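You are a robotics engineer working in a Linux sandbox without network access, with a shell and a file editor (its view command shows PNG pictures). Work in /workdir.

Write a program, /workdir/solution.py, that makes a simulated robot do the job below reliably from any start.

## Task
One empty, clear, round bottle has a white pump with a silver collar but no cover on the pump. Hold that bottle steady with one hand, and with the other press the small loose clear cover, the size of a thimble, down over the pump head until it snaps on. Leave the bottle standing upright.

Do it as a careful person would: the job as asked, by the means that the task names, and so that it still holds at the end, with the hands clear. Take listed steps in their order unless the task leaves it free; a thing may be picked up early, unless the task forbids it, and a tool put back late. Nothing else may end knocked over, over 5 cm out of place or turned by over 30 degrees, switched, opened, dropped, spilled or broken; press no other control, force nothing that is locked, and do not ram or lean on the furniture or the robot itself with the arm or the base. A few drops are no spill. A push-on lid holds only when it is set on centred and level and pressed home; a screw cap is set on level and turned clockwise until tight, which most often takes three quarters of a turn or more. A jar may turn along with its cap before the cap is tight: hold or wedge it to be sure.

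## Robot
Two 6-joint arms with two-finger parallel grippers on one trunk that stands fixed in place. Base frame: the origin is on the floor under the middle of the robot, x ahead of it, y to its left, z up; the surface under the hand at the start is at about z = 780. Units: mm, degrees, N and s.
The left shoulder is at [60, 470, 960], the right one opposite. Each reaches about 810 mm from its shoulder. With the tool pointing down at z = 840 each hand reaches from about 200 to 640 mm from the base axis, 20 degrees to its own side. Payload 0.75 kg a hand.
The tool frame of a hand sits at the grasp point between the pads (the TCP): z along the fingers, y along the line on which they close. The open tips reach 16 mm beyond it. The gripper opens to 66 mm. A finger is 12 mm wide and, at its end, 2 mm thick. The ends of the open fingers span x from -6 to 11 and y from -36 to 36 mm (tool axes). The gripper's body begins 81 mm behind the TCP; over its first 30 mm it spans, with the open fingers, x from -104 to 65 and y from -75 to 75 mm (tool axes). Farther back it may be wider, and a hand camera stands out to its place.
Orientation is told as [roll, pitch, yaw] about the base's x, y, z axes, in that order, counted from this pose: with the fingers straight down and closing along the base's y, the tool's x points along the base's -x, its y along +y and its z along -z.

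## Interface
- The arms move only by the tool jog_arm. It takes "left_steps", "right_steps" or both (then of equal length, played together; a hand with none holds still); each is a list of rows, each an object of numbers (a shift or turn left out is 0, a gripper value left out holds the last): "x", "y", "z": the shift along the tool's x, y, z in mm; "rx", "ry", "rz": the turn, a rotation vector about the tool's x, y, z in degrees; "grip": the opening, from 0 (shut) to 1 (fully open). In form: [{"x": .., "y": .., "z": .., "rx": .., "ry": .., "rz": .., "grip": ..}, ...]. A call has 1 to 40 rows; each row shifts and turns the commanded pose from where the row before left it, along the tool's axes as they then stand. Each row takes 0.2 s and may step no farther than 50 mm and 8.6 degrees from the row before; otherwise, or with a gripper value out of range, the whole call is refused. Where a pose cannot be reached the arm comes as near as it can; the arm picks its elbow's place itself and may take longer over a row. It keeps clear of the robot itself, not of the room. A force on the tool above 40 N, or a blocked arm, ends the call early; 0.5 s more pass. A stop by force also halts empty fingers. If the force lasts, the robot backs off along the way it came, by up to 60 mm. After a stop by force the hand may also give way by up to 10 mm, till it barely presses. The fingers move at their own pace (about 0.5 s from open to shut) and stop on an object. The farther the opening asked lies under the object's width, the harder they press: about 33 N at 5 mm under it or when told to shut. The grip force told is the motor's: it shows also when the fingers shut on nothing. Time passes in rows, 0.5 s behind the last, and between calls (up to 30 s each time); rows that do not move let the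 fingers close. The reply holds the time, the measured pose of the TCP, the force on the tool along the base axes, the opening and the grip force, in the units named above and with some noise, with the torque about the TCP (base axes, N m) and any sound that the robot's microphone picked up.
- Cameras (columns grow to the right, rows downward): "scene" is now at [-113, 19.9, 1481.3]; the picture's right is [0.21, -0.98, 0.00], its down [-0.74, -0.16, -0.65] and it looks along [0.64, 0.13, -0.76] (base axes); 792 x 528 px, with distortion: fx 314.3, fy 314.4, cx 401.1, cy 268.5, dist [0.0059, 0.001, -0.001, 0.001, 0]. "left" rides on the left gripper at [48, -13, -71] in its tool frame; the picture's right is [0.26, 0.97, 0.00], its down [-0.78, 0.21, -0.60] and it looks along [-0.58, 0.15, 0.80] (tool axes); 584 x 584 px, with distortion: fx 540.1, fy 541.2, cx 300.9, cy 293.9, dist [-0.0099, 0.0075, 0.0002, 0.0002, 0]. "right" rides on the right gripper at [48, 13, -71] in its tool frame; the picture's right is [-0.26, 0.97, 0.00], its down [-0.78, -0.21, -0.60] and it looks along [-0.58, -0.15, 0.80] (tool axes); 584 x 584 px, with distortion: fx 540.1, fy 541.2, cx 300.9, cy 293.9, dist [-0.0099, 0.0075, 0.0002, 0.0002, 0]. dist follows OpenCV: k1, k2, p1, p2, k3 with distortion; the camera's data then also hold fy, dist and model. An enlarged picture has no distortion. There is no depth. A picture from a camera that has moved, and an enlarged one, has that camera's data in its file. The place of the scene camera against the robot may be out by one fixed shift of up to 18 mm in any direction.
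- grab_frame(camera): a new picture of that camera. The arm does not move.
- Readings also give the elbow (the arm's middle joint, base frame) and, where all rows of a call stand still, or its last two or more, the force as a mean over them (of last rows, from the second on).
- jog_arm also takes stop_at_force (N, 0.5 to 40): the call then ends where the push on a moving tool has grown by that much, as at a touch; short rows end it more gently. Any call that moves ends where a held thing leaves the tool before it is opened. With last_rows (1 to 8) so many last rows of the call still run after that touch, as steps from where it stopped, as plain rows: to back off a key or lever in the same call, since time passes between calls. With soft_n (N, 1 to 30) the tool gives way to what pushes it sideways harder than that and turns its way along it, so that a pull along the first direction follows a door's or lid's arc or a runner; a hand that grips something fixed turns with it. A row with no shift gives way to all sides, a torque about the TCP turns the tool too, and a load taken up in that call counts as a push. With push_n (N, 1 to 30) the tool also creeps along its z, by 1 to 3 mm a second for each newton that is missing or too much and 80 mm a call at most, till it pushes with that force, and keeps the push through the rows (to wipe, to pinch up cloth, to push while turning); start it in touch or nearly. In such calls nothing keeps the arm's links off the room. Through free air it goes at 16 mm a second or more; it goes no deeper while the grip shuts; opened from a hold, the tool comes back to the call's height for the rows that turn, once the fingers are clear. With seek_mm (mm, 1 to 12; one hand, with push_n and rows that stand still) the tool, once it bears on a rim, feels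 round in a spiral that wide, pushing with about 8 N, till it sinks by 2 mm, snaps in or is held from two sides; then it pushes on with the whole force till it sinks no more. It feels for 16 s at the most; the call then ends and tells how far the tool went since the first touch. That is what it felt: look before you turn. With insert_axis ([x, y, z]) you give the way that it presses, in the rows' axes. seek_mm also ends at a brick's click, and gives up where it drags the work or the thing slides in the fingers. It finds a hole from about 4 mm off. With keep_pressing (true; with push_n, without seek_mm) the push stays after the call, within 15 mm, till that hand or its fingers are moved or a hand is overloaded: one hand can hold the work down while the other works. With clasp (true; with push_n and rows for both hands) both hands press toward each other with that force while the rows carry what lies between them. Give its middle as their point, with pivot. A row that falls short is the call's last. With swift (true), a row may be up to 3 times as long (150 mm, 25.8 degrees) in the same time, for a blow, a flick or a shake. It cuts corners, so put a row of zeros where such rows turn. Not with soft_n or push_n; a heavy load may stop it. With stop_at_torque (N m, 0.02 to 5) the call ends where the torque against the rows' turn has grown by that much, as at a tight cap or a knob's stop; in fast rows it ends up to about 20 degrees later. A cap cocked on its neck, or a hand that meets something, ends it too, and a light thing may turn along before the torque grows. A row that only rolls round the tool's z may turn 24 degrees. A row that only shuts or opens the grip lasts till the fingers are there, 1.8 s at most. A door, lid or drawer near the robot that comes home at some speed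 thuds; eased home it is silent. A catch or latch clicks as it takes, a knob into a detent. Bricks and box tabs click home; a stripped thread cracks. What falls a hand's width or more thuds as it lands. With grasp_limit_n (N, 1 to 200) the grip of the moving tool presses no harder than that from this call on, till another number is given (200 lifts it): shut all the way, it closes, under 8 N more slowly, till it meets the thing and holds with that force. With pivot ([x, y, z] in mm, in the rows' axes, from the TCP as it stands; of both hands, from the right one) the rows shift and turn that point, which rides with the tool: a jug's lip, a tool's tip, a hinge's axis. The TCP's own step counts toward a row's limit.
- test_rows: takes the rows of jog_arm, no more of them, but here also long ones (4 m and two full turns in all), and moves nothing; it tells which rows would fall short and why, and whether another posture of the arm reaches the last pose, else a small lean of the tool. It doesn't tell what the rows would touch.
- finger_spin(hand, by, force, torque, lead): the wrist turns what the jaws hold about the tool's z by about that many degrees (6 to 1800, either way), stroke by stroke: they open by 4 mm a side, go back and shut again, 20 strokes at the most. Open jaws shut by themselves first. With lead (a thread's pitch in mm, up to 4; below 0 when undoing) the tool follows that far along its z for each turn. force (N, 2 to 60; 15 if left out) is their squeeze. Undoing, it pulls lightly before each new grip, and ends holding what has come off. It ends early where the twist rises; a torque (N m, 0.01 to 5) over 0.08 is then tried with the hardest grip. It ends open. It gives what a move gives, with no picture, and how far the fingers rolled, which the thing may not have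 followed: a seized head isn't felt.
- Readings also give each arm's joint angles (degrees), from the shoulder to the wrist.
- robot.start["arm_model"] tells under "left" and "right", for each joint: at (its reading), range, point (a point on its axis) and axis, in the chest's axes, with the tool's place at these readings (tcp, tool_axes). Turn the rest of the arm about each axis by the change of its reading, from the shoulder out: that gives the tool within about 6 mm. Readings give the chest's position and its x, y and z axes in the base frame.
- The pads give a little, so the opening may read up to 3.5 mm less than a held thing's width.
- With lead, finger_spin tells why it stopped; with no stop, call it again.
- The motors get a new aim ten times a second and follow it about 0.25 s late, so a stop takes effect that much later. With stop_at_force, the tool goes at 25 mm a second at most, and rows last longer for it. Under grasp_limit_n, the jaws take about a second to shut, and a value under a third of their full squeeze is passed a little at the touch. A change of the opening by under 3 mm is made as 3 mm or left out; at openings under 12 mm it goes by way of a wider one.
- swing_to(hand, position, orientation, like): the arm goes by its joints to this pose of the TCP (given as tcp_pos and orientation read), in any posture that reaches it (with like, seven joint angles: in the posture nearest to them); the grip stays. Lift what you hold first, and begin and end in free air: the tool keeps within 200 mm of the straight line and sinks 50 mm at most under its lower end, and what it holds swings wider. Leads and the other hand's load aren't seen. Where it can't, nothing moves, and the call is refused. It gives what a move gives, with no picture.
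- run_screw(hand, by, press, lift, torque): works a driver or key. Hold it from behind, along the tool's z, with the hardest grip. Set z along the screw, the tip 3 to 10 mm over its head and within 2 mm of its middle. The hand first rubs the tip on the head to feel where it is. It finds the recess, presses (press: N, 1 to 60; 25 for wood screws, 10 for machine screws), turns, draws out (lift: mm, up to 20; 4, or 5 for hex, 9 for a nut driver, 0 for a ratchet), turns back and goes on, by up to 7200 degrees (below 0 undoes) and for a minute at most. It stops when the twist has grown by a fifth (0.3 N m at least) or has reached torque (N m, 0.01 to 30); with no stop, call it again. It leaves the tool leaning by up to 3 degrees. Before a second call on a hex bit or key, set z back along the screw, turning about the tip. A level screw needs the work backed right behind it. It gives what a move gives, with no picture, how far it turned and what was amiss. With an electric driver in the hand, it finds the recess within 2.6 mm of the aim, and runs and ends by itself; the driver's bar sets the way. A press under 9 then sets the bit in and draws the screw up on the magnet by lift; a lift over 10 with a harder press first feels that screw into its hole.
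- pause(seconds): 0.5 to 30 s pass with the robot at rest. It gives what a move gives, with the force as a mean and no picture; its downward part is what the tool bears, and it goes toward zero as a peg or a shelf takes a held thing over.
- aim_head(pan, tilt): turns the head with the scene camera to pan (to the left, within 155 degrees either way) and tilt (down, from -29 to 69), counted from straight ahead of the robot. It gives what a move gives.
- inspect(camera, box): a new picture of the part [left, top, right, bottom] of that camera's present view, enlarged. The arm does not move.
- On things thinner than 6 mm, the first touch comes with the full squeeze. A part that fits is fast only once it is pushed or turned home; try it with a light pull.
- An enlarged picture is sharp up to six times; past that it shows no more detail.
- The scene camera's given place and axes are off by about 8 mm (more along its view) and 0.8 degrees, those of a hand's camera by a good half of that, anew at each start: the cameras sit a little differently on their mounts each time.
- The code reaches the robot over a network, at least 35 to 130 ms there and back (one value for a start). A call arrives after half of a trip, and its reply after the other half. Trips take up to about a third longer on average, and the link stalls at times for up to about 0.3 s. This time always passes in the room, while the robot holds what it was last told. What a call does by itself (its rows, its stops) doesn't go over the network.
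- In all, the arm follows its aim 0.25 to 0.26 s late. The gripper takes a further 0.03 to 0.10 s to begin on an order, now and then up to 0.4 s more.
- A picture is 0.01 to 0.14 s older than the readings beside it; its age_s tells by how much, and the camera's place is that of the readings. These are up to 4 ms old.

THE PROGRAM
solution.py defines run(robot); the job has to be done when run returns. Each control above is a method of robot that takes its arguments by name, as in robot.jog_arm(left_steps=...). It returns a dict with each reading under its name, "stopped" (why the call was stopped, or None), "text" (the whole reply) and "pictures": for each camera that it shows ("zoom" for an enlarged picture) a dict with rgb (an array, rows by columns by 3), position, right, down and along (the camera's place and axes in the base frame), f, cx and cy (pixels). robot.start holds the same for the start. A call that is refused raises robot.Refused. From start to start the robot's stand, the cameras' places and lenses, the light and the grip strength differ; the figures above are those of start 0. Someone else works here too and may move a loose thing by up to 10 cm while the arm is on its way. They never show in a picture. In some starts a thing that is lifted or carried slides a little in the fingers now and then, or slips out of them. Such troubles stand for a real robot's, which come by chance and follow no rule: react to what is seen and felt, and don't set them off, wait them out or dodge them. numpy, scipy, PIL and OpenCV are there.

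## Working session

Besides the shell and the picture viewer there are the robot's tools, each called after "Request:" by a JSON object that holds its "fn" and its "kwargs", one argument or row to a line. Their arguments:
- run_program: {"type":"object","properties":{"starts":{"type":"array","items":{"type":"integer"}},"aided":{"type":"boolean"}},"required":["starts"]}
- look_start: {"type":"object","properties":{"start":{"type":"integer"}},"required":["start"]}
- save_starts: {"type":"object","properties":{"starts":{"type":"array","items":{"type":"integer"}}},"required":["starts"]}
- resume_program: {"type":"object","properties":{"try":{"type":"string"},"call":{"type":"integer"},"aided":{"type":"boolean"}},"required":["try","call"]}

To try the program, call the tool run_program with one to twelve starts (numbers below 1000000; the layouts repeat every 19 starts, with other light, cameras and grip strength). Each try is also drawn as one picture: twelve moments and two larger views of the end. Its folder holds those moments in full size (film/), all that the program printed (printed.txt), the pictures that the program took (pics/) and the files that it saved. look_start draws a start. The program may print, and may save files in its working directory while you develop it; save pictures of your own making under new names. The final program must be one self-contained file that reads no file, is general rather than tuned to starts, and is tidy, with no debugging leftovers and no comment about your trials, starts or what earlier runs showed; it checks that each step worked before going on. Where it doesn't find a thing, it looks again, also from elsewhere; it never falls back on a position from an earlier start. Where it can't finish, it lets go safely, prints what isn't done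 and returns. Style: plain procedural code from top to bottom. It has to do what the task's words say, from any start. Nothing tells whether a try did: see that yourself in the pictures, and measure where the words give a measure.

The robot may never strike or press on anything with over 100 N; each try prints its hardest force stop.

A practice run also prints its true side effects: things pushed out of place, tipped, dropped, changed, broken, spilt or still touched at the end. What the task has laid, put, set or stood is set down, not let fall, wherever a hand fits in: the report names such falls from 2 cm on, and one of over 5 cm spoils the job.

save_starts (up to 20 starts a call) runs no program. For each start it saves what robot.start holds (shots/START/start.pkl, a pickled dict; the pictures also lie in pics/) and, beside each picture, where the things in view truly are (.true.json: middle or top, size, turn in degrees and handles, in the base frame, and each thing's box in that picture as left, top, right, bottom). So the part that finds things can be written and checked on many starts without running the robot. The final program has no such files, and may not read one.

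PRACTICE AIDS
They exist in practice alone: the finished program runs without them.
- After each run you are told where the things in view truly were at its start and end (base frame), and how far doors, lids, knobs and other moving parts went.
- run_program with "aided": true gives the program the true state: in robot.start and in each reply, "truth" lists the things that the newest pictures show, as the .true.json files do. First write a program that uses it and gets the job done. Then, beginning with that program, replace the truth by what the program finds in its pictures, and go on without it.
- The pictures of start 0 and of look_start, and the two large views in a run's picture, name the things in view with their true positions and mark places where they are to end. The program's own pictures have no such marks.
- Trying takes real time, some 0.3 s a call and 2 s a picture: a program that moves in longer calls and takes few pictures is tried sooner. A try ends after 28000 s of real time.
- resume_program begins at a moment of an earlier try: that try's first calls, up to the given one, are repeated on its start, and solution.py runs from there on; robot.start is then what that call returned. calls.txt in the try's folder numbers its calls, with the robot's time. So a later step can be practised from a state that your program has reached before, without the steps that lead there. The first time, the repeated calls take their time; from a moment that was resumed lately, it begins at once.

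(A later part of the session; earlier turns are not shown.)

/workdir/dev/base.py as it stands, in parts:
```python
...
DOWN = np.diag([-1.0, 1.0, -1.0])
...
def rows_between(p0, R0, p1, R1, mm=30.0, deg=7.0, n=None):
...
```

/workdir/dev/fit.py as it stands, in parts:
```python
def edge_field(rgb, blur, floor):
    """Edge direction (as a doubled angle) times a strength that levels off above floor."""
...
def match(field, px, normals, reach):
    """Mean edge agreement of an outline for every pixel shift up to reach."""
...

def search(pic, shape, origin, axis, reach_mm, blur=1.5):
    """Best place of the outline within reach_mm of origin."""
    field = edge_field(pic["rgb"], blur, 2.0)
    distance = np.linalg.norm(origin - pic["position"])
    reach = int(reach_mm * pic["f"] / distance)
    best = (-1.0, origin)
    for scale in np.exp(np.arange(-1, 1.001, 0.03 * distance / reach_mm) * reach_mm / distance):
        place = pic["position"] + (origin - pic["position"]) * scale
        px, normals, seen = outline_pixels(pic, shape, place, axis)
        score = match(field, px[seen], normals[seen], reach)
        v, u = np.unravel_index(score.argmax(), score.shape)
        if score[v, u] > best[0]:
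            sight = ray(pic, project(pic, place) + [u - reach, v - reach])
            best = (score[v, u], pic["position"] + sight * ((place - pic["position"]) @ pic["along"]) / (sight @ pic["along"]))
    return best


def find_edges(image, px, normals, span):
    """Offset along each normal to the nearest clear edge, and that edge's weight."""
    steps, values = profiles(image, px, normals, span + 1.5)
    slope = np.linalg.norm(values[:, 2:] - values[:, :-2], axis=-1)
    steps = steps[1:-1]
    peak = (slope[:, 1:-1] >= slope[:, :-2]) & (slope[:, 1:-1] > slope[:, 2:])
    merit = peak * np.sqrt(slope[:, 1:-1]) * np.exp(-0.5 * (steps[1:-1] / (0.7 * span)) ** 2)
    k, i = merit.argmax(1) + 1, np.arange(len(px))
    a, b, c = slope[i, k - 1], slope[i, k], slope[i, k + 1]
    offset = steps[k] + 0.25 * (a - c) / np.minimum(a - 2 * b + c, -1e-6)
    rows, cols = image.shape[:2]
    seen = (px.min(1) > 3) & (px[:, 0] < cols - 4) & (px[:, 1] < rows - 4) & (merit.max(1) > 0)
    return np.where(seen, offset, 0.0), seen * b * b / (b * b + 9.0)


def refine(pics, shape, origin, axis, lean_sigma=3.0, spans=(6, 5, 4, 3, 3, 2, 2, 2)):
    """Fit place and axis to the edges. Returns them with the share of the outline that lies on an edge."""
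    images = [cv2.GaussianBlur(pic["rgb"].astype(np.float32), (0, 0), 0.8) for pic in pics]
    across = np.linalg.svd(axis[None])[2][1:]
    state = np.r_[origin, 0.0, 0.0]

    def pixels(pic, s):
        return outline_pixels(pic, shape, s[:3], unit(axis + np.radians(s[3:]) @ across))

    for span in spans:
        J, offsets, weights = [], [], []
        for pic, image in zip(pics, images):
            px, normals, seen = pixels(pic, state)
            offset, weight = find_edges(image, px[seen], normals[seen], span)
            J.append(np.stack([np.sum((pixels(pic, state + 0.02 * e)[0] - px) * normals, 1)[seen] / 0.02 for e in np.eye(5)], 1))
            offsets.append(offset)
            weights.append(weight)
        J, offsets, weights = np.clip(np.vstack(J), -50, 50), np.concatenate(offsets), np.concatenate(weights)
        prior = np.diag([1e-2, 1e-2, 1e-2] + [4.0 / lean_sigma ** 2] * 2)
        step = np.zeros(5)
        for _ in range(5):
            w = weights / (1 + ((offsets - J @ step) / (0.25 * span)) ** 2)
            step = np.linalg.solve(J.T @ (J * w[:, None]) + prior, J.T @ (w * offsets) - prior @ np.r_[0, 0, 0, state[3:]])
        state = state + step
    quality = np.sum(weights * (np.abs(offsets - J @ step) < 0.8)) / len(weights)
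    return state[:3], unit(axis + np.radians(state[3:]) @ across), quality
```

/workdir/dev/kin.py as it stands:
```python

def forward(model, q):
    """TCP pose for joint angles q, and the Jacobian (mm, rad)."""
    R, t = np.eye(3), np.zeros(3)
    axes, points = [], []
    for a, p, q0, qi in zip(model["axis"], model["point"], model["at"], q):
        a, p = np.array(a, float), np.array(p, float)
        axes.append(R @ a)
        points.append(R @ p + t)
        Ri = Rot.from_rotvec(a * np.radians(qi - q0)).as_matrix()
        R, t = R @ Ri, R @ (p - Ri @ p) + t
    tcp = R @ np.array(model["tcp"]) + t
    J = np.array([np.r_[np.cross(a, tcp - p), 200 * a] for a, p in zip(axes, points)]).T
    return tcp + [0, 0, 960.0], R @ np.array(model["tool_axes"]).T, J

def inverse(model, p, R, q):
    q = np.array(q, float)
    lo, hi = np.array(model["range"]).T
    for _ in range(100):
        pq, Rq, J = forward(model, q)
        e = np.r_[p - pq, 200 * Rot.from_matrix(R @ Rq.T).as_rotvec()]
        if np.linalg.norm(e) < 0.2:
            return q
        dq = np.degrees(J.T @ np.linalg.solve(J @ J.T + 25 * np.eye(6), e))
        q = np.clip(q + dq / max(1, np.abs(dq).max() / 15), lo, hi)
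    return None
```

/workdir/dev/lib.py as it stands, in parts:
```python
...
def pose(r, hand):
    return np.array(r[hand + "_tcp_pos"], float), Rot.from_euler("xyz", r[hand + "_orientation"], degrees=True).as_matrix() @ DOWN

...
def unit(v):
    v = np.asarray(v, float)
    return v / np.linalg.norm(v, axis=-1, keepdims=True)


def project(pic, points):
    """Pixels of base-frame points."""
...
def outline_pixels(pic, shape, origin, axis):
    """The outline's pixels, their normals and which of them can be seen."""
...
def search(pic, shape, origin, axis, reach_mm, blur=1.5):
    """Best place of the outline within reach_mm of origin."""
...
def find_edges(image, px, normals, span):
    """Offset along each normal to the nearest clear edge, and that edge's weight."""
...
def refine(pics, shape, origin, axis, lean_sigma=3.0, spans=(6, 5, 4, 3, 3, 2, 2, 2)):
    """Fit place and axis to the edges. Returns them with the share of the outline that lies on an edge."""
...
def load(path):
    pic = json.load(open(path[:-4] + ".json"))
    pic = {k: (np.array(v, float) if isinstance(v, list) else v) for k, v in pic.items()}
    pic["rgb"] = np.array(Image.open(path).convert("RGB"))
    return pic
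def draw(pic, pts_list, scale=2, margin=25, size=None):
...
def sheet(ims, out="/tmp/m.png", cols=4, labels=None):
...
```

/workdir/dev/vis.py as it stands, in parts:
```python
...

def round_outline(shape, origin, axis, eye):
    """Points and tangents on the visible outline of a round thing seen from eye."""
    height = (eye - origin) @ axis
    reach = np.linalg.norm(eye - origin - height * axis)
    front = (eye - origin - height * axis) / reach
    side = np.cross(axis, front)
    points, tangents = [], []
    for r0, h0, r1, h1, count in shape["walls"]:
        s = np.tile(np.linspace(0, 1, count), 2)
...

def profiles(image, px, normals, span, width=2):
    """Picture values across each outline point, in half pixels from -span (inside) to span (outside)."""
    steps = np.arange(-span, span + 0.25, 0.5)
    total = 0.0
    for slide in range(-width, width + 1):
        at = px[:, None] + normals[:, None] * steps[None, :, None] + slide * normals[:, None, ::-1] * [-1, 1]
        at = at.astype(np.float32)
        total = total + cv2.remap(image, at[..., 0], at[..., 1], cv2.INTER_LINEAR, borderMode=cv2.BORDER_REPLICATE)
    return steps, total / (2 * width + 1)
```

View /tmp/m.png

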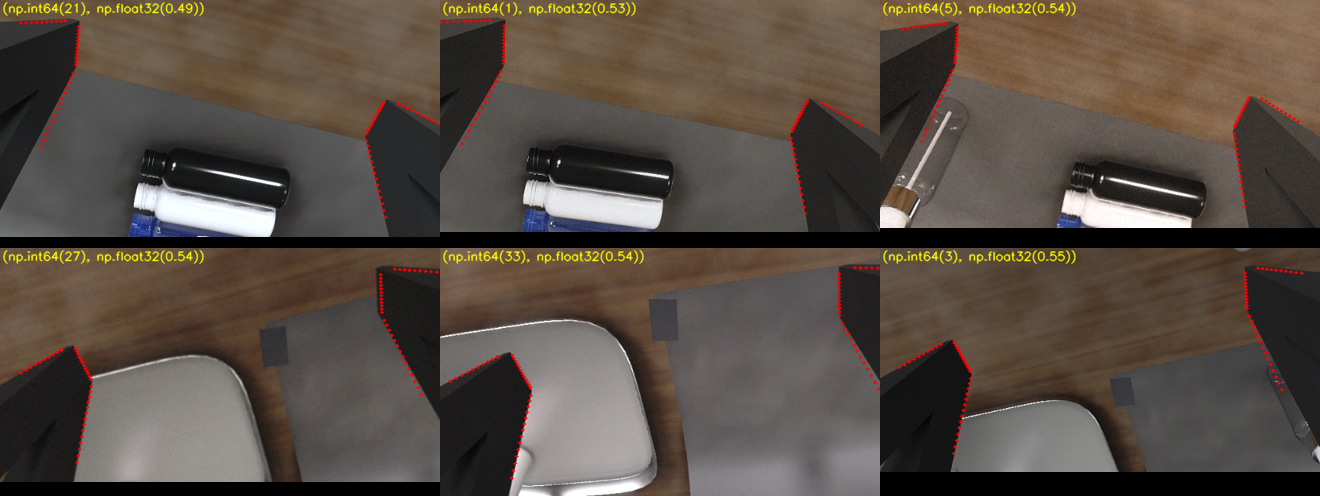

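```bash
cd /workdir && cat > /tmp/t.py <<'EOF'
import sys; sys.path.insert(0,'/workdir/dev')
from lib import *
from scipy.optimize import least_squares
from scipy.sparse import lil_matrix
def wire(D):
    P=[];T=[]
    for d,sg in ((D[:7],1),(D[7:],-1)):
        x0,x1,zt,s,ox,oy,yo=d
        for a,b,n in [((x0+0.8,33,zt),(x1-0.8,33,zt),12),((x0-s*1.5,33,zt-1.5),(x0-s*22,33,zt-22),14),((x1+ox*1.5,yo+oy*1.5,zt-1.5),(x1+ox*12,yo+oy*12,zt-12),10)]:
            p=np.linspace(a,b,n)*[1,sg,1]; P.append(p); T.append(np.tile(unit(p[-1]-p[0]),(n,1)))
    return np.vstack(P),np.vstack(T)
d=np.array([-1.763,8.186,15.6,0.213,0.2,0.432,34.641]*2)
data=[]
for i in range(39):
    s=pickle.load(open(f'shots/{i}/start.pkl','rb'))
    for h in ('right','left'):
        pic=s['pictures'][h]; p,R=pose(s,h); P,T=wire(d); sh={'wire':(P@R.T,T@R.T)}
        sc,o=search(pic,sh,p,R[:,2],20,blur=2.0); o,_,q=refine([pic],sh,o,R[:,2])
        data.append([pic,p,R,np.r_[R.T@(o-p),0,0,0],cv2.GaussianBlur(pic['rgb'].astype(np.float32),(0,0),0.8)])
def place(D,s): return D[1]+D[2]@s[:3], D[2]@Rot.from_rotvec(s[3:],degrees=True).as_matrix()
for it,span in enumerate([10,8,5,3,2]):
    obs=[]
    for D in data:
        o,R=place(D,D[3]); P,T=wire(d)
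        px,n,_=outline_pixels(D[0],{'wire':(P@R.T,T@R.T)},o,None)
        off,w=find_edges(D[4],px,n,span)
        obs.append((px+n*off[:,None],n,np.sqrt(w),np.mean(w*(abs(off)<0.8)),px))
    S=np.array([D[3] for D in data])
    print(it,d.round(2),'q',np.percentile([o[3] for o in obs],[0,10,50]).round(2),'\n  mean',S[::2].mean(0).round(2),S[1::2].mean(0).round(2),'std',S.std(0).round(2))
    def res(x):
        out=[]; S=x[14:].reshape(-1,6); base=wire(x[:14])[0]
        for D,o,s in zip(data,obs,S):
            oo,R=place(D,s)
            out.append(np.r_[np.sum((project(D[0],oo+base@R.T)-o[0])*o[1],1)*o[2],s[3:]*0.2])
        return np.r_[np.concatenate(out),S.mean(0)*100]
    x=np.r_[d,S.ravel()]
    for k in range(3):
        r0=res(x); J=np.zeros((len(r0),len(x)))
        for j in range(14):
            e=np.zeros(len(x)); e[j]=1e-3; J[:,j]=(res(x+e)-r0)/1e-3
        for j in range(6):
            e=np.zeros(len(x)); e[14+j::6]=1e-3; dr=(res(x+e)-r0)/1e-3
            for i in range(len(data)):
                J[i*75:(i+1)*75,14+i*6+j]=dr[i*75:(i+1)*75]; J[-6+j,14+i*6+j]=100/len(data)
        w=1/np.sqrt(1+(r0/(0.3*span))**2); w[-6:]=1
        x=x-np.linalg.solve((J*w[:,None]).T@(J*w[:,None])+1e-2*np.eye(len(x)),(J*w[:,None]).T@(r0*w))
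    d=x[:14]
    for D,s in zip(data,x[14:].reshape(-1,6)): D[3]=s
print(d.round(3)); S=x[14:].reshape(-1,6); print(np.abs(S).max(0).round(1))
C=[]
for D in data:
    o,R=place(D,D[3]); C.append(R.T@(D[0]['position']-o))
C=np.array(C); print('true cam in tool',C[::2].mean(0).round(1),C[::2].std(0).round(1),C[1::2].mean(0).round(1),C[1::2].std(0).round(1))
idx=np.argsort([o[3] for o in obs])[:6]
sheet([draw(data[i][0],[(obs[i][4],(255,0,0))],size=440) for i in idx],cols=3,labels=[int(i//2) for i in idx])
EOF
time python3 /tmp/t.py; cp /tmp/t.py dev/calib_fingers.py
```

```text
0 [-1.76  8.19 15.6   0.21  0.2   0.43 34.64 -1.76  8.19 15.6   0.21  0.2
  0.43 34.64] q [0.48 0.6  0.68] 
  mean [-0.59  0.77  0.21  0.    0.    0.  ] [ 0.71 -0.08  0.18  0.    0.    0.  ] std [4.37 2.88 4.89 0.   0.   0.  ]
1 [-1.25  8.83 15.03  0.18  0.24  0.3  33.99 -2.48  7.83 17.2   0.16  0.28
  0.19 34.11] q [0.55 0.86 0.98] 
  mean [-0.52  1.05 -0.33  1.46  0.16  0.45] [ 0.52 -1.05  0.33 -1.47 -0.16 -0.45] std [4.26 2.95 4.88 1.66 0.97 0.69]
2 [-1.3   8.83 15.04  0.18  0.24  0.32 33.96 -2.53  7.62 17.2   0.16  0.26
  0.23 34.77] q [0.65 0.88 0.98] 
  mean [-0.49  1.07 -0.33  1.5   0.06  0.51] [ 0.49 -1.06  0.33 -1.5  -0.06 -0.51] std [4.27 2.94 4.88 1.63 0.83 0.69]
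3 [-1.32  8.83 15.06  0.17  0.25  0.28 33.94 -2.54  7.54 17.21  0.16  0.27
  0.21 34.99] q [0.74 0.89 0.98] 
  mean [-0.47  1.09 -0.32  1.56 -0.01  0.54] [ 0.47 -1.09  0.32 -1.55  0.02 -0.54] std [4.27 2.93 4.88 1.65 0.75 0.67]
4 [-1.34  8.78 15.08  0.17  0.26  0.25 34.11 -2.54  7.52 17.22  0.17  0.27
  0.22 35.02] q [0.79 0.95 0.98] 
  mean [-0.46  1.11 -0.33  1.61 -0.1   0.57] [ 0.46 -1.11  0.33 -1.6   0.1  -0.57] std [4.27 2.92 4.87 1.69 0.72 0.68]
[-1.344  8.766 15.081  0.168  0.263  0.232 34.146 -2.545  7.504 17.227
  0.166  0.265  0.226 35.079]
[11.1  8.3 13.4  2.8  2.   1.5]
true cam in tool [ 48.5   9.3 -71.1] [3.5 2.  5.1] [ 47.7  -9.  -71.8] [3.  1.8 5.3]
real	0m18.886s
user	0m19.743s
sys	0m1.123s
```

```bash
cd /workdir && cat > dev/calib_dims.py <<'EOF'
import sys; sys.path.insert(0,'/workdir/dev')
from lib import *
UP=np.array([0,0,1.0])
def pump(d):
    rh,rn,rc,hn,hc,hb,f,rh2=d
    return {"walls":[(rh,-1.5,rh2,hn+1,14),(rn,hn-1,rn,hc+1,10),(rc,hc-1,rc,hb+1,12)],
            "rims":[("end",rh,0,f,1,14),("near",rn,hn,0.3,1,6),("near",rc,hc,0.4,1,8),("near",rc,hb,0.4,-1,6)],
            "solids":[(rh,hn,-1),(rn,hc,hn),(rc,hb,hc)]}
def cap(d):
    r0,r1,h,f=d
    return {"walls":[(r0,1,r1,h-2,24)],"rims":[("near",r0,0,0,-1,14),("far",r0,0,0,-1,14),("end",r1,h,f,1,14)],"solids":[]}
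def calib(make,d,fixed,items,spans=(4,3,2,2,2)):
    d=np.array(d,float); free=[i for i in range(len(d)) if i not in fixed]
    for span in spans:
        H=np.zeros((len(d),len(d))); g=np.zeros(len(d)); qs=[]
        for it in items:
            pic=it[0]; it[1],it[2],q=refine([pic],make(d),it[1],it[2],30,spans=(span,span)); qs.append(q)
            o,a=it[1],it[2]; ac=np.linalg.svd(a[None])[2][1:]
            px,n,seen=outline_pixels(pic,make(d),o,a)
            off,w=find_edges(cv2.GaussianBlur(pic['rgb'].astype(np.float32),(0,0),0.8),px,n,span)
            w=w*seen/(1+(off/(0.25*span))**2)
            f=lambda dd,s: np.sum((outline_pixels(pic,make(dd),o+s[:3],unit(a+np.radians(s[3:])@ac))[0]-px)*n,1)/0.02
            A=np.stack([f(d+0.02*e,np.zeros(5)) for e in np.eye(len(d))],1); B=np.stack([f(d,0.02*e) for e in np.eye(5)],1)
            P=np.diag(w)-(B*w[:,None])@np.linalg.solve(B.T@(B*w[:,None])+1e-3*np.eye(5),(B*w[:,None]).T)
            H+=A.T@P@A; g+=A.T@P@off
        d[free]+=np.linalg.solve(H[np.ix_(free,free)]+0.5*np.eye(len(free)),g[free])
        print(d.round(3),np.round(np.mean(qs),2))
    print('sd',(0.3*np.sqrt(np.diag(np.linalg.inv(H[np.ix_(free,free)])))).round(3))
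    return d
if __name__=='__main__':
    items=[[load(p),o,a] for p,o,a in pickle.load(open('/tmp/pumpfits.pkl','rb')) if '087' not in p]
    d=calib(pump,[7.7,9.7,13.3,-14,-24,-44,1.0,7.7],[2],items)
    for it in items: print(it[1].round(1),np.degrees(it[2][:2]).round(1))
    ims=[draw(i[0],[(outline_pixels(i[0],pump(d),i[1],i[2])[0],(255,0,0))],size=400) for i in items[2:4]]
    items=[]
    c=[11,10.8,27.4,1.0]
    for n,o in (('005',(390,-100,780)),('008',(390,-100,780)),('010',(390,-100,780)),('013',(391,-105,780)),('015',(389,-109,790)),('017',(390,-105,917)),('078',(551,-74,941))):
        pic=load(f'runs/003_start0/pics/{n}_right.png'); sc,o=search(pic,cap(c),np.array(o,float),UP,22); o,a,q=refine([pic],cap(c),o,UP,10); items.append([pic,o,a]); print(n,sc,q)
    c=calib(cap,c,[0],items)
    for it in items: print(it[1].round(1),np.degrees(it[2][:2]).round(1))
    ims+=[draw(i[0],[(outline_pixels(i[0],cap(c),i[1],i[2])[0],(255,0,0))],size=400) for i in items[1:]]
    sheet(ims,cols=4)
EOF
python3 dev/calib_dims.py
```

```text
[  7.718   9.734  13.3   -14.108 -23.991 -43.975   0.911   7.825] 0.77
[  7.712   9.738  13.3   -14.134 -23.97  -43.934   0.905   7.837] 0.78
[  7.699   9.742  13.3   -14.145 -23.962 -43.922   0.818   7.835] 0.79
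[  7.691   9.742  13.3   -14.155 -23.95  -43.906   0.782   7.836] 0.79
[  7.689   9.741  13.3   -14.16  -23.943 -43.888   0.764   7.834] 0.79
sd [0.01  0.008 0.041 0.044 0.049 0.097 0.011]
[542.3 -67.1 940.2] [ 0.4 -1.5]
[541.8 -65.1 940.8] [3. 0.]
[542.7 -66.7 942.4] [-0.1 -2.1]
[555.1 -70.9 933.4] [-1.3 -2. ]
[553.2 -70.3 932.5] [ 0.5 -1.9]
[542.  -68.4 943.6] [-3.5 -1.5]
[554.9 -69.5 933.4] [ 0.9 -2.8]
[552.8 -70.2 931.9] [-0.6 -1.5]
[555.3 -71.6 934.7] [-0.5 -2.1]
[487.5 -20.8 917.8] [ 2.8 -2.7]
[500.5 -16.2 932.9] [2.8 2.6]
[504.1 -88.3 941.9] [-0.3 -1.6]
[499.4 -56.9 940.1] [-0.6  3.3]
[541.  -66.4 919.4] [ 3.3 -1.2]
[544.8 -67.3 944.9] [-0.1  2.5]
005 0.7965554 0.84798056
008 0.7757466 0.7462718
010 0.7452415 0.62517923
013 0.774151 0.72972965
015 0.6911299 0.79735386
017 0.58599365 0.60399944
078 0.6928973 0.705839
[11.    10.732 27.454  0.868] 0.72
[11.    10.712 27.56   1.036] 0.76
[11.    10.71  27.612  1.151] 0.77
[11.    10.712 27.659  1.248] 0.77
[11.    10.714 27.686  1.292] 0.77
sd [0.01  0.038 0.131]
[386.3 -90.9 788.8] [ 2.2 -1.2]
[386.1 -91.1 788.6] [ 1.7 -1.3]
[396.7 -89.  783.1] [-2.6 -2.5]
[397.  -95.  783.9] [-1.6 -1.1]
[ 389.6 -100.8  796.4] [0.5 0.7]
[391.5 -98.8 925.3] [0.8 0.5]
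[549.2 -67.3 947.5] [ 0.1 -0.7]
```

View /tmp/m.png

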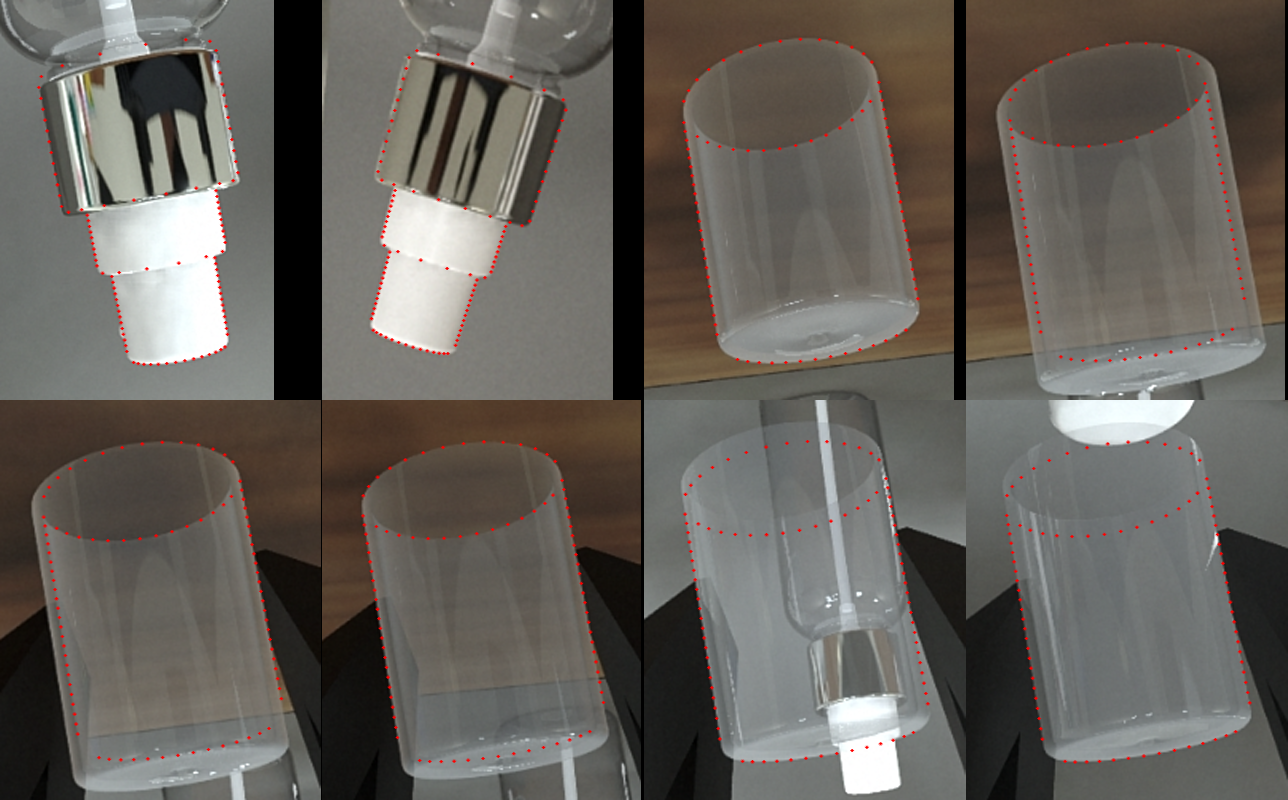

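```bash
cd /workdir && python3 - <<'EOF'
s=open('dev/vis.py').read()
a=s.index('def round_outline('); b=s.index('def profiles')
new='''def round_outline(shape, eye):
    """Outline of a round thing about its own z, seen from eye: points, tangents and which are not hidden."""
    reach = max(np.hypot(eye[0], eye[1]), 1e-6)
    bearing = np.arctan2(eye[1], eye[0])
    points, tangents = [], []
    for r0, h0, r1, h1, count in shape["walls"]:
        s = np.tile(np.linspace(0, 1, count), 2)
        r, h = r0 + (r1 - r0) * s, h0 + (h1 - h0) * s
        turn = bearing + np.arccos(np.minimum(r / reach, 1.0)) * np.repeat([-1, 1], count)
        radial = np.column_stack([np.cos(turn), np.sin(turn), 0 * turn])
        points.append(np.outer(h, UP) + r[:, None] * radial)
        tangents.append((h1 - h0) * UP + (r1 - r0) * radial)
    for half, r, h, fillet, facing, count in shape["rims"]:
        far = half == "far" or (half == "end" and (eye[2] - h) * facing > 0)
        turn = bearing + np.linspace(-1.2, 1.2, count) + (np.pi if far else 0.0)
        radial = np.column_stack([np.cos(turn), np.sin(turn), 0 * turn])
        core = (h - facing * fillet) * UP + (r - fillet) * radial
        tangent = np.cross(UP, radial)
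        outward = unit(np.cross(tangent, core - eye))
        points.append(core + fillet * facing * outward * np.sign(outward[:, 2:]))
        tangents.append(tangent)
    points, tangents = np.vstack(points), np.vstack(tangents)
    seen = np.ones(len(points), bool)
    sight = points[:, None] + np.linspace(0, 30, 16)[None, :, None] * unit(eye - points)[:, None]
    radius, level = np.hypot(sight[..., 0], sight[..., 1]), sight[..., 2]
    for r, h0, h1 in shape["solids"]:
        seen &= ~np.any((radius < r - 0.4) & (level > h0 + 0.2) & (level < h1 - 0.2), 1)
    return points, tangents, seen


def outline(pic, shape, place, axes, squash=0.0):
    """Pixels and normals of a thing's outline, and which are not hidden. Squash narrows it along its own y."""
    frame = axes * [1 + BULGE * squash, 1 - squash, 1]
    if "wire" in shape:
        points, tangents = shape["wire"]
        seen = np.ones(len(points), bool)
    else:
        points, tangents, seen = round_outline(shape, np.linalg.solve(frame, pic["position"] - place))
    px = project(pic, place + points @ frame.T)
    t = unit(project(pic, place + (points + 0.05 * unit(tangents)) @ frame.T) - px + 1e-12)
    return px, np.stack([t[:, 1], -t[:, 0]], -1), seen


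'''
open('dev/vis.py','w').write("\nUP = np.array([0.0, 0.0, 1.0])\nBULGE = 0.0\n"+s[:a]+new+s[b:])
s=open('dev/fit.py').read()
a=s.index('def search('); b=s.index('def find_edges'); c=s.index('def refine(')
s=s[:a]+'''def search(pic, shape, place, axes, reach_mm, squash=0.0, blur=1.5):
    """Best place of the outline within reach_mm of place, with its score."""
    field = edge_field(pic["rgb"], blur, 2.0)
    distance = np.linalg.norm(place - pic["position"])
    reach = int(reach_mm * pic["f"] / distance)
    best = (place, -1.0)
    steps = int(np.ceil(reach_mm / distance / 0.025))
    for scale in np.exp(0.025 * np.arange(-steps, steps + 1)):
        trial = pic["position"] + (place - pic["position"]) * scale
        px, normals, seen = outline(pic, shape, trial, axes, squash)
        score = match(field, px[seen], normals[seen], reach)
        v, u = np.unravel_index(score.argmax(), score.shape)
        if score[v, u] > best[1]:
            depth = (trial - pic["position"]) @ pic["along"]
            best = (trial + ((u - reach) * pic["right"] + (v - reach) * pic["down"]) * depth / pic["f"], score[v, u])
    return best


'''+s[b:c]+'''def refine(pics, shape, place, axes, squash=0.0, sigmas=(3, 3, 0.01, 1e-4), spans=(6, 5, 4, 3, 3, 2, 2, 2)):
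    """Fit a thing to the edges; sigmas bound its turns (degrees) and squash. Quality is the share of outline on edges."""
    images = [cv2.GaussianBlur(pic["rgb"].astype(np.float32), (0, 0), 0.8) for pic in pics]
    nudges = np.diag([0.02] * 6 + [1e-3])
    prior = np.diag(np.r_[1e-3, 1e-3, 1e-3, 1 / np.square(sigmas)])
    state = np.zeros(7)

    def moved(s):
        return place + s[:3], axes @ Rot.from_rotvec(s[3:6], degrees=True).as_matrix(), squash + s[6]

    for span in spans:
        J, offsets, weights = [], [], []
        for pic, image in zip(pics, images):
            px, normals, seen = outline(pic, shape, *moved(state))
            offset, weight = find_edges(image, px[seen], normals[seen], span)
            J.append(np.stack([np.sum((outline(pic, shape, *moved(state + e))[0] - px) * normals, 1)[seen] / e.sum() for e in nudges], 1))
            offsets.append(offset)
            weights.append(weight)
        J, offsets, weights = np.vstack(J), np.concatenate(offsets), np.concatenate(weights)
        weights = weights * (np.abs(J[:, :6]).max(1) < 50)
        step = np.zeros(7)
        for _ in range(5):
            w = weights / (1 + ((offsets - J @ step) / (0.25 * span)) ** 2)
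            step = np.linalg.solve(J.T @ (J * w[:, None]) + prior, J.T @ (w * offsets) - prior @ state)
        state = state + step
    quality = np.sum(weights * (np.abs(offsets - J @ step) < 0.8)) / len(weights)
    return dict(zip(("place", "axes", "squash", "quality"), (*moved(state), quality)))
'''
open('dev/fit.py','w').write(s)
EOF
cat dev/base.py dev/kin.py dev/vis.py dev/fit.py dev/tools.py > dev/lib.py
cat > /tmp/t.py <<'EOF'
import sys; sys.path.insert(0,'/workdir/dev')
import lib
from lib import *
def cap(d):
    r0,r1,h,f=d
    return {"walls":[(r0,1,r1,h-2,24)],"rims":[("near",r0,0,0,-1,14),("far",r0,0,0,-1,14),("end",r1,h,f,1,14)],"solids":[]}
c=[11,10.71,27.6,1.2]
ims=[]
for B in (0,0.5,1):
  lib.BULGE=B
  for n,o,hd in (('008',(390,-100,780),15),('010',(390,-100,780),15),('013',(391,-105,780),15),('015',(389,-109,790),15),('017',(390,-105,917),15),('078',(551,-74,941),42)):
    pic=load(f'runs/003_start0/pics/{n}_right.png'); A=Rot.from_euler('z',hd,degrees=True).as_matrix()
    sq=0.05 if n>'010' else 0
    o=np.array(o,float)+[-4,8,8]
    o,sc=search(pic,cap(c),o,A,5,sq); f=refine([pic],cap(c),o,A,sq,(10,10,0.01,0.1))
    print(B,n,'%.2f'%sc,f['place'].round(1),np.degrees(f['axes'][:2,2]).round(1),'sq %.3f q %.2f'%(f['squash'],f['quality']),'dist %.1f'%np.linalg.norm(f['place']-pic['position']))
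    if B==0: ims.append(draw(pic,[(outline(pic,cap(c),f['place'],f['axes'],f['squash'])[0],(255,0,0))],size=400))
sheet(ims[1:5],cols=4)
EOF
python3 /tmp/t.py
```

```text
0 008 0.86 [385.6 -91.2 788.8] [ 1.8 -1.2] sq 0.007 q 0.90 dist 97.6
0 010 0.84 [385.5 -91.5 788.7] [ 1.5 -1.3] sq 0.009 q 0.93 dist 91.4
0 013 0.85 [386.5 -97.  788.9] [ 1.4 -0.7] sq 0.065 q 0.87 dist 90.1
0 015 0.79 [ 383.6 -101.5  799.5] [2.3 0.9] sq 0.068 q 0.91 dist 90.0
0 017 0.66 [388.7 -99.2 924.7] [1.3 0.6] sq 0.031 q 0.80 dist 94.0
0 078 0.73 [544.1 -70.9 948.5] [1.5 0.2] sq 0.068 q 0.83 dist 90.2
0.5 008 0.86 [385.7 -91.2 788.8] [ 1.9 -1.2] sq 0.007 q 0.90 dist 97.6
0.5 010 0.84 [385.5 -91.5 788.7] [ 1.6 -1.3] sq 0.008 q 0.93 dist 91.5
0.5 013 0.83 [386.4 -97.  789. ] [ 2.2 -0.6] sq 0.065 q 0.87 dist 90.1
0.5 015 0.77 [ 383.5 -101.5  799.6] [3.1 1. ] sq 0.068 q 0.86 dist 89.9
0.5 017 0.61 [386.  -99.5 926.3] [2.  0.7] sq 0.063 q 0.77 dist 90.9
0.5 078 0.72 [544.2 -70.8 948.5] [1.9 0.5] sq 0.067 q 0.79 dist 90.3
1 008 0.86 [385.7 -91.2 788.8] [ 2.  -1.2] sq 0.006 q 0.90 dist 97.7
1 010 0.84 [385.6 -91.5 788.7] [ 1.7 -1.3] sq 0.008 q 0.92 dist 91.5
1 013 0.80 [396.9 -95.  783.9] [-1.5 -1. ] sq 0.000 q 0.78 dist 101.9
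1 015 0.76 [ 383.5 -101.5  799.6] [3.9 1.1] sq 0.068 q 0.84 dist 89.8
1 017 0.63 [386.5 -99.4 926.2] [1.9 0.7] sq 0.058 q 0.78 dist 91.3
1 078 0.71 [545.  -70.2 948.3] [ 1.2 -0. ] sq 0.058 q 0.79 dist 91.3
```

View /tmp/m.png

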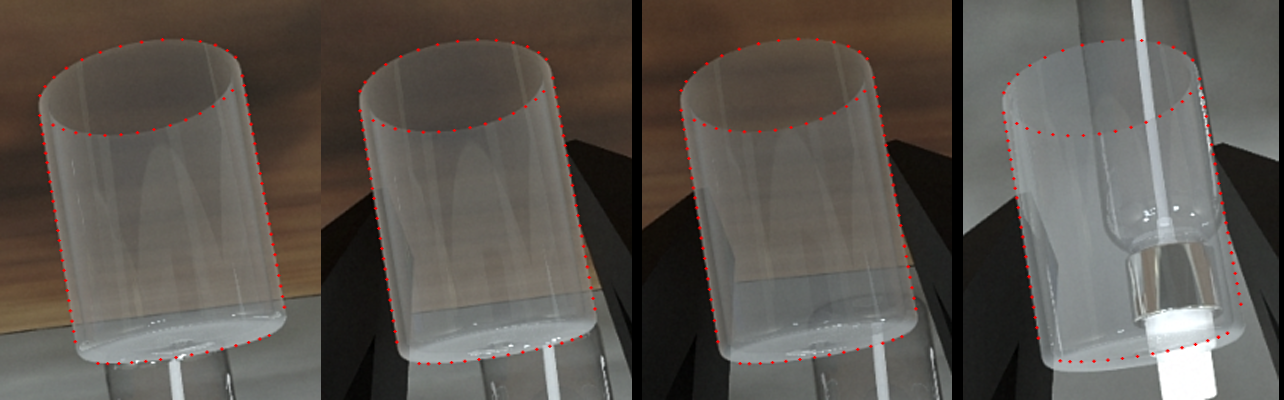

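```bash
cd /workdir && cat > dev/e4.py <<'EOF'

PUMP = {"walls": [(7.69, -1.5, 7.83, -13.1, 14), (9.74, -15.1, 9.74, -23, 10), (13.3, -25, 13.3, -42, 12)],
        "rims": [("end", 7.69, 0, 0.8, 1, 14), ("near", 9.74, -14.1, 0.3, 1, 6), ("near", 13.3, -24, 0.4, 1, 8)],
        "solids": [(7.7, -14.1, -1), (9.74, -24, -14.1), (13.3, -43, -24)]}
BOTTLE = dict(PUMP, walls=PUMP["walls"] + [(19, -64, 19, -145, 20)])
CAP = {"walls": [(11, 1, 10.72, 25.6, 24)], "rims": [("near", 11, 0, 0, -1, 14), ("far", 11, 0, 0, -1, 14), ("end", 10.7, 27.6, 1.2, 1, 14)], "solids": []}

def finger_wire():
    P, T = [], []
    for (x0, x1, zt, s, ox, oy, yo), sg in (((-1.34, 8.77, 15.08, 0.168, 0.263, 0.23, 34.15), 1), ((-2.55, 7.5, 17.23, 0.166, 0.265, 0.23, 35.08), -1)):
        for a, b, n in [((x0+0.8,33,zt),(x1-0.8,33,zt),12),((x0-s*1.5,33,zt-1.5),(x0-s*22,33,zt-22),14),((x1+ox*1.5,yo+oy*1.5,zt-1.5),(x1+ox*12,yo+oy*12,zt-12),10)]:
            p = np.linspace(a, b, n) * [1, sg, 1]; P.append(p); T.append(np.tile(p[-1] - p[0], (n, 1)))
    return {"wire": (np.vstack(P), np.vstack(T))}

RISE = np.array([0.12, 0.5, 0, 0.4, 0.15, 0.15, 0.15])
FALL = np.array([-0.12, -1.2, 0, -0.25, -0.15, -0.15, -0.15])

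def turn_to(a, b):
    v = np.cross(a, b)
    return Rot.from_rotvec(v * np.arctan2(np.linalg.norm(v), a @ b) / max(np.linalg.norm(v), 1e-9)).as_matrix()

def yaw(deg):
    return Rot.from_euler("z", deg, degrees=True).as_matrix()

def jog(S, h, rows, **k):
    r = S["robot"].jog_arm(**{h + "_steps": rows}, **k)
    S["now"] = r
    S["log"].append(("jog", h, S["cmd"][h], k, {a: b for a, b in r.items() if a not in ("pictures", "truth")}))
    extra = [l for l in r["text"].split("\n") if not l.startswith(("left", "right", "chest", "head", "t:"))]
    if r["stopped"] or extra:
        print("   STOP/TEXT", r["stopped"], extra)
    return r

def move(S, h, p, R, mm=30.0, **k):
    p = np.array(p, float)
    rows = rows_between(*S["cmd"][h], p, R, mm=mm)
    S["cmd"][h] = (p, R)
    r = jog(S, h, rows, **k)
    if r["stopped"]:
        S["cmd"][h] = pose(r, h)
    return r

def joints(S, h, p, R):
    return inverse(S["model"][h], p, R, S["now"][h + "_joint angles"])

def steer(S, h, p, R, mm=15.0, **k):
    q_now, q_goal, q_cmd = joints(S, h, *pose(S["now"], h)), joints(S, h, p, R), joints(S, h, *S["cmd"][h])
    lag, step = q_cmd - q_now, q_goal - q_now
    lag = np.where(step > 0.04, np.maximum(lag, RISE), np.where(step < -0.04, np.minimum(lag, FALL), lag))
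    r = move(S, h, *forward(S["model"][h], q_goal + lag)[:2], mm=mm, **k)
    pm, Rm = pose(r, h)
    print("      steer err", (pm - p).round(1), np.degrees(Rot.from_matrix(Rm @ R.T).as_rotvec()).round(1), "step", step.round(2), "F", r[h + "_force"])
    return r

def look(S, h, tag):
    r = S["robot"].grab_frame(camera=h)
    pic = r["pictures"][h]
    for t in r["truth"]:
        if abs(t["centre"][1] + 50) < 220:
            if t["name"] == "overcap": S["cap"] = t
            if t["name"] == "treatment pump": S["pump"] = t
    if h != "scene":
        pic["position"] = pic["position"] + pose(S["now"], h)[1] @ S["mount"][h]
    S["pics"].append((tag, h, {a: b for a, b in pic.items() if a != "rgb"}, cv2.imencode(".png", pic["rgb"])[1], pose(S["now"], h) if h != "scene" else None, S.get("cap"), S.get("pump")))
    return pic

def locate(pic, shape, place, axes, reach, squash=0.0, sigmas=(3, 3, 0.01, 1e-4)):
    place, score = search(pic, shape, place, axes, reach, squash)
    f = refine([pic], shape, place, axes, squash, sigmas)
    f["score"] = score
    return f

def fmt(f):
    return "%s lean %s sq %.3f q %.2f" % (f["place"].round(1), np.degrees(f["axes"][:2, 2]).round(1), f["squash"], f["quality"])

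def tr(t):
    return "%s tilt %s" % (t["centre"], t["tilt"])

def run(robot):
    S = {"robot": robot, "now": robot.start, "model": robot.start["arm_model"], "log": [], "pics": [], "mount": {}}
    try:
        job(robot, S)
    finally:
        pickle.dump((S["model"], S["log"], S["pics"], S["mount"]), open("log.pkl", "wb"))

def job(robot, S):
    r = robot.start
    S["cmd"] = {h: pose(r, h) for h in ("left", "right")}
    for h in ("left", "right"):
        p, R = pose(r, h)
        pic = r["pictures"][h]
        o, sc = search(pic, finger_wire(), p, R, 20, blur=2.0)
        f = refine([pic], finger_wire(), o, R, 0, (1.5, 1.5, 1.5, 1e-4), spans=(10, 8, 5, 3, 2, 2))
        S["mount"][h] = R.T @ (p - f["place"])
        print("mount", h, S["mount"][h].round(1), "%.2f" % f["quality"], np.degrees(Rot.from_matrix(R.T @ f["axes"]).as_rotvec()).round(1))
    move(S, "left", [300, 270, 1060], DOWN); move(S, "right", [300, -270, 1060], DOWN)
    robot.aim_head(pan=-5, tilt=50)
    pic = look(S, "scene", "scene")
    u, v = project(pic, [450, -50, 820])
    robot.inspect(camera="scene", box=[int(u - 132), int(v - 88), int(u + 132), int(v + 88)])
    print("truth", tr(S["cap"]), tr(S["pump"]))
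    G = np.array([2.5, 0, 3.0])
    R0 = frame(15, 48)
    back = -unit(R0[:, 2] * [1, 1, 0])
    for tries in range(2):
        cap = np.array(S["cap"]["centre"]) - [0, 0, 13.7]
        move(S, "right", cap + back * 70 + UP * 110, R0)
        look(S, "scene", "scene"); pic = look(S, "right", "cap_far")
        if np.linalg.norm(np.array(S["cap"]["centre"]) - [0, 0, 13.7] - cap) < 5: break
        print("CAP MOVED", tr(S["cap"]))
    move(S, "right", cap + back * 45 + UP * 50, R0)
    f = {"place": cap, "axes": yaw(15)}
    for k, (b, u) in enumerate([(20, 18), (0, 6), (0, 0), (0, 0), (0, 0)]):
        pic = look(S, "right", "cap")
        if np.linalg.norm(np.array(S["cap"]["centre"]) - [0, 0, 13.7] - cap) > 5:
            print("CAP MOVED late", k, tr(S["cap"])); return
        f = locate(pic, CAP, f["place"], f["axes"], 30 if k == 0 else 6)
        T = turn_to(UP, f["axes"][:, 2])
        R = T @ R0
        goal = f["place"] + T @ (UP * (19 + u) + back * b) - R @ G
        err = goal - pose(S["now"], "right")[0]
        print("cap", fmt(f), "err", err.round(1))
        if k > 2 and np.linalg.norm(err) < 1.5: break
        steer(S, "right", goal, R)
    r = jog(S, "right", [{"grip": 0.0}], grasp_limit_n=GRIP)
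    print("gap", r["right_finger_gap"], r["right_grasp_force"])
    p, R = pose(r, "right")
    f = locate(look(S, "right", "held"), CAP, f["place"], f["axes"], 3, 0.06, (3, 3, 0.01, 0.03))
    held = (R.T @ (f["place"] - p), R.T @ f["axes"], f["squash"])
    print("held", fmt(f), held[0].round(1), held[1][:, 2].round(3), tr(S["cap"]))
    def held_fit(pic):
        p, R = pose(S["now"], "right")
        f = refine([pic], CAP, p + R @ held[0], R @ held[1], held[2], (2, 2, 0.01, 0.01))
        print("   held", (R.T @ (f["place"] - p)).round(1), (R.T @ f["axes"][:, 2]).round(3), "sq %.3f q %.2f" % (f["squash"], f["quality"]), "gap", S["now"]["right_finger_gap"], tr(S["cap"]))
        return f
    steer(S, "right", p + UP * 25, R)
    held_fit(look(S, "right", "held"))
    move(S, "right", p + [0, -60, 170], R)
    held_fit(look(S, "right", "held"))
    look(S, "scene", "scene")
    if S["now"]["right_finger_gap"] < 15:
        print("LOST", tr(S["cap"])); return
    # bottle
    L0 = frame(-33, 3)
    lback = -unit(L0[:, 2] * [1, 1, 0])
    for tries in range(2):
        top = np.array(S["pump"]["centre"]) + [0, 0, 80]
        move(S, "left", top + lback * 130 + UP * 20, frame(-25, 20))
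        move(S, "left", top + lback * 90 - UP * 55, L0)
        look(S, "scene", "scene")
        if np.linalg.norm(np.array(S["pump"]["centre"]) + [0, 0, 80] - top) < 5: break
        print("BOTTLE MOVED", tr(S["pump"]))
    f = {"place": top, "axes": yaw(-33)}
    GL = np.array([3, 0, 3.0])
    for k, b in enumerate([45, 15, 0, 0, 0, 0]):
        pic = look(S, "left", "bottle")
        if np.linalg.norm(np.array(S["pump"]["centre"]) + [0, 0, 80] - top) > 5:
            print("BOTTLE MOVED late", k, tr(S["pump"])); return
        f = locate(pic, BOTTLE, f["place"], f["axes"], 35 if k == 0 else 6)
        T = turn_to(UP, f["axes"][:, 2])
        R = T @ L0
        goal = f["place"] + T @ (-UP * 74 + lback * b) - R @ GL
        err = R.T @ (goal - pose(S["now"], "left")[0])
        print("bottle", fmt(f), "err", err.round(1))
        if k > 2 and abs(err[1]) < 1 and np.linalg.norm(err) < 4: break
        steer(S, "left", goal, R)
    r = jog(S, "left", [{"grip": 0.0}], grasp_limit_n=15)
    f = locate(look(S, "left", "bottle_held"), BOTTLE, f["place"], f["axes"], 4)
    print("lgap", r["left_finger_gap"], r["left_grasp_force"], fmt(f), tr(S["pump"]))
    # cap over the pump
    top = np.array(S["pump"]["centre"]) + [0, 0, 80]
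    R = yaw(27) @ pose(S["now"], "right")[1]
    back = -unit(R[:, 2] * [1, 1, 0])
    move(S, "right", top + back * 50 + UP * 22 - R @ held[0], R)
    f = {"place": top, "axes": yaw(42)}
    stages = [(15, 12, 99), (0, 10, 99), (0, 5, 1.0), (0, -4, 0.8), (0, -11, 0.6)]
    stage = -1
    for k in range(22):
        pic = look(S, "right", "align")
        if S["now"]["right_finger_gap"] < 15:
            print("LOST", tr(S["cap"])); return
        c = held_fit(pic)
        f = locate(pic, PUMP, f["place"], f["axes"], 30 if k == 0 else 4)
        T = turn_to(f["axes"][:, 2], UP)
        rel = T @ (c["place"] - f["place"])
        lean = T @ c["axes"][:, 2]
        print("pump", fmt(f), "REL", rel.round(1), "lean", np.degrees(lean[:2]).round(1), "true rel", np.array(S["cap"]["centre"]) - S["pump"]["centre"] - [0, 0, 93.7])
        if stage < 0 or (np.hypot(*rel[:2]) < stages[stage][2] and abs(rel[2] - stages[stage][1]) < 3) or stages[stage][2] > 50:
            stage += 1
            if stage >= 3: look(S, "left", "left_align")
            if stage == len(stages): break
        b, u, _ = stages[stage]
        p, R = pose(S["now"], "right")
        Q = turn_to(lean, UP) if stage < 3 else np.eye(3)
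        goal = c["place"] - rel + back * b + UP * u + Q @ (p - c["place"])
        steer(S, "right", goal, Q @ R)
    p, R = pose(S["now"], "right")
    r = jog(S, "right", [{}] * 15, push_n=PUSH, insert_axis=(R.T @ -UP).tolist())
    print("pressed", (pose(r, "right")[0] - p).round(1), r["right_force"], r["right_finger_gap"])
    pic = look(S, "right", "pressed"); look(S, "left", "left_pressed")
    c = held_fit(pic); f = locate(pic, PUMP, f["place"], f["axes"], 4)
    print("pump", fmt(f), "REL", (turn_to(f["axes"][:, 2], UP) @ (c["place"] - f["place"])).round(1), tr(S["cap"]), tr(S["pump"]))
    S["cmd"]["right"] = pose(r, "right")
    jog(S, "right", [{"grip": 0.8}, {}, {}])
    look(S, "right", "released")
    p, R = S["cmd"]["right"]
    move(S, "right", p + back * 50 + UP * 20, R)
    look(S, "right", "after")
    jog(S, "left", [{"grip": 1.0}, {}, {}])
    p, R = S["cmd"]["left"]
    move(S, "left", p + lback * 70 + UP * 10, R)
    look(S, "left", "after"); look(S, "right", "after")
    print("END", tr(S["cap"]), tr(S["pump"]))

GRIP, PUSH = 12, 20
EOF
cat dev/base.py dev/kin.py dev/vis.py dev/fit.py dev/e4.py > solution.py
```

```text
(no output)
```

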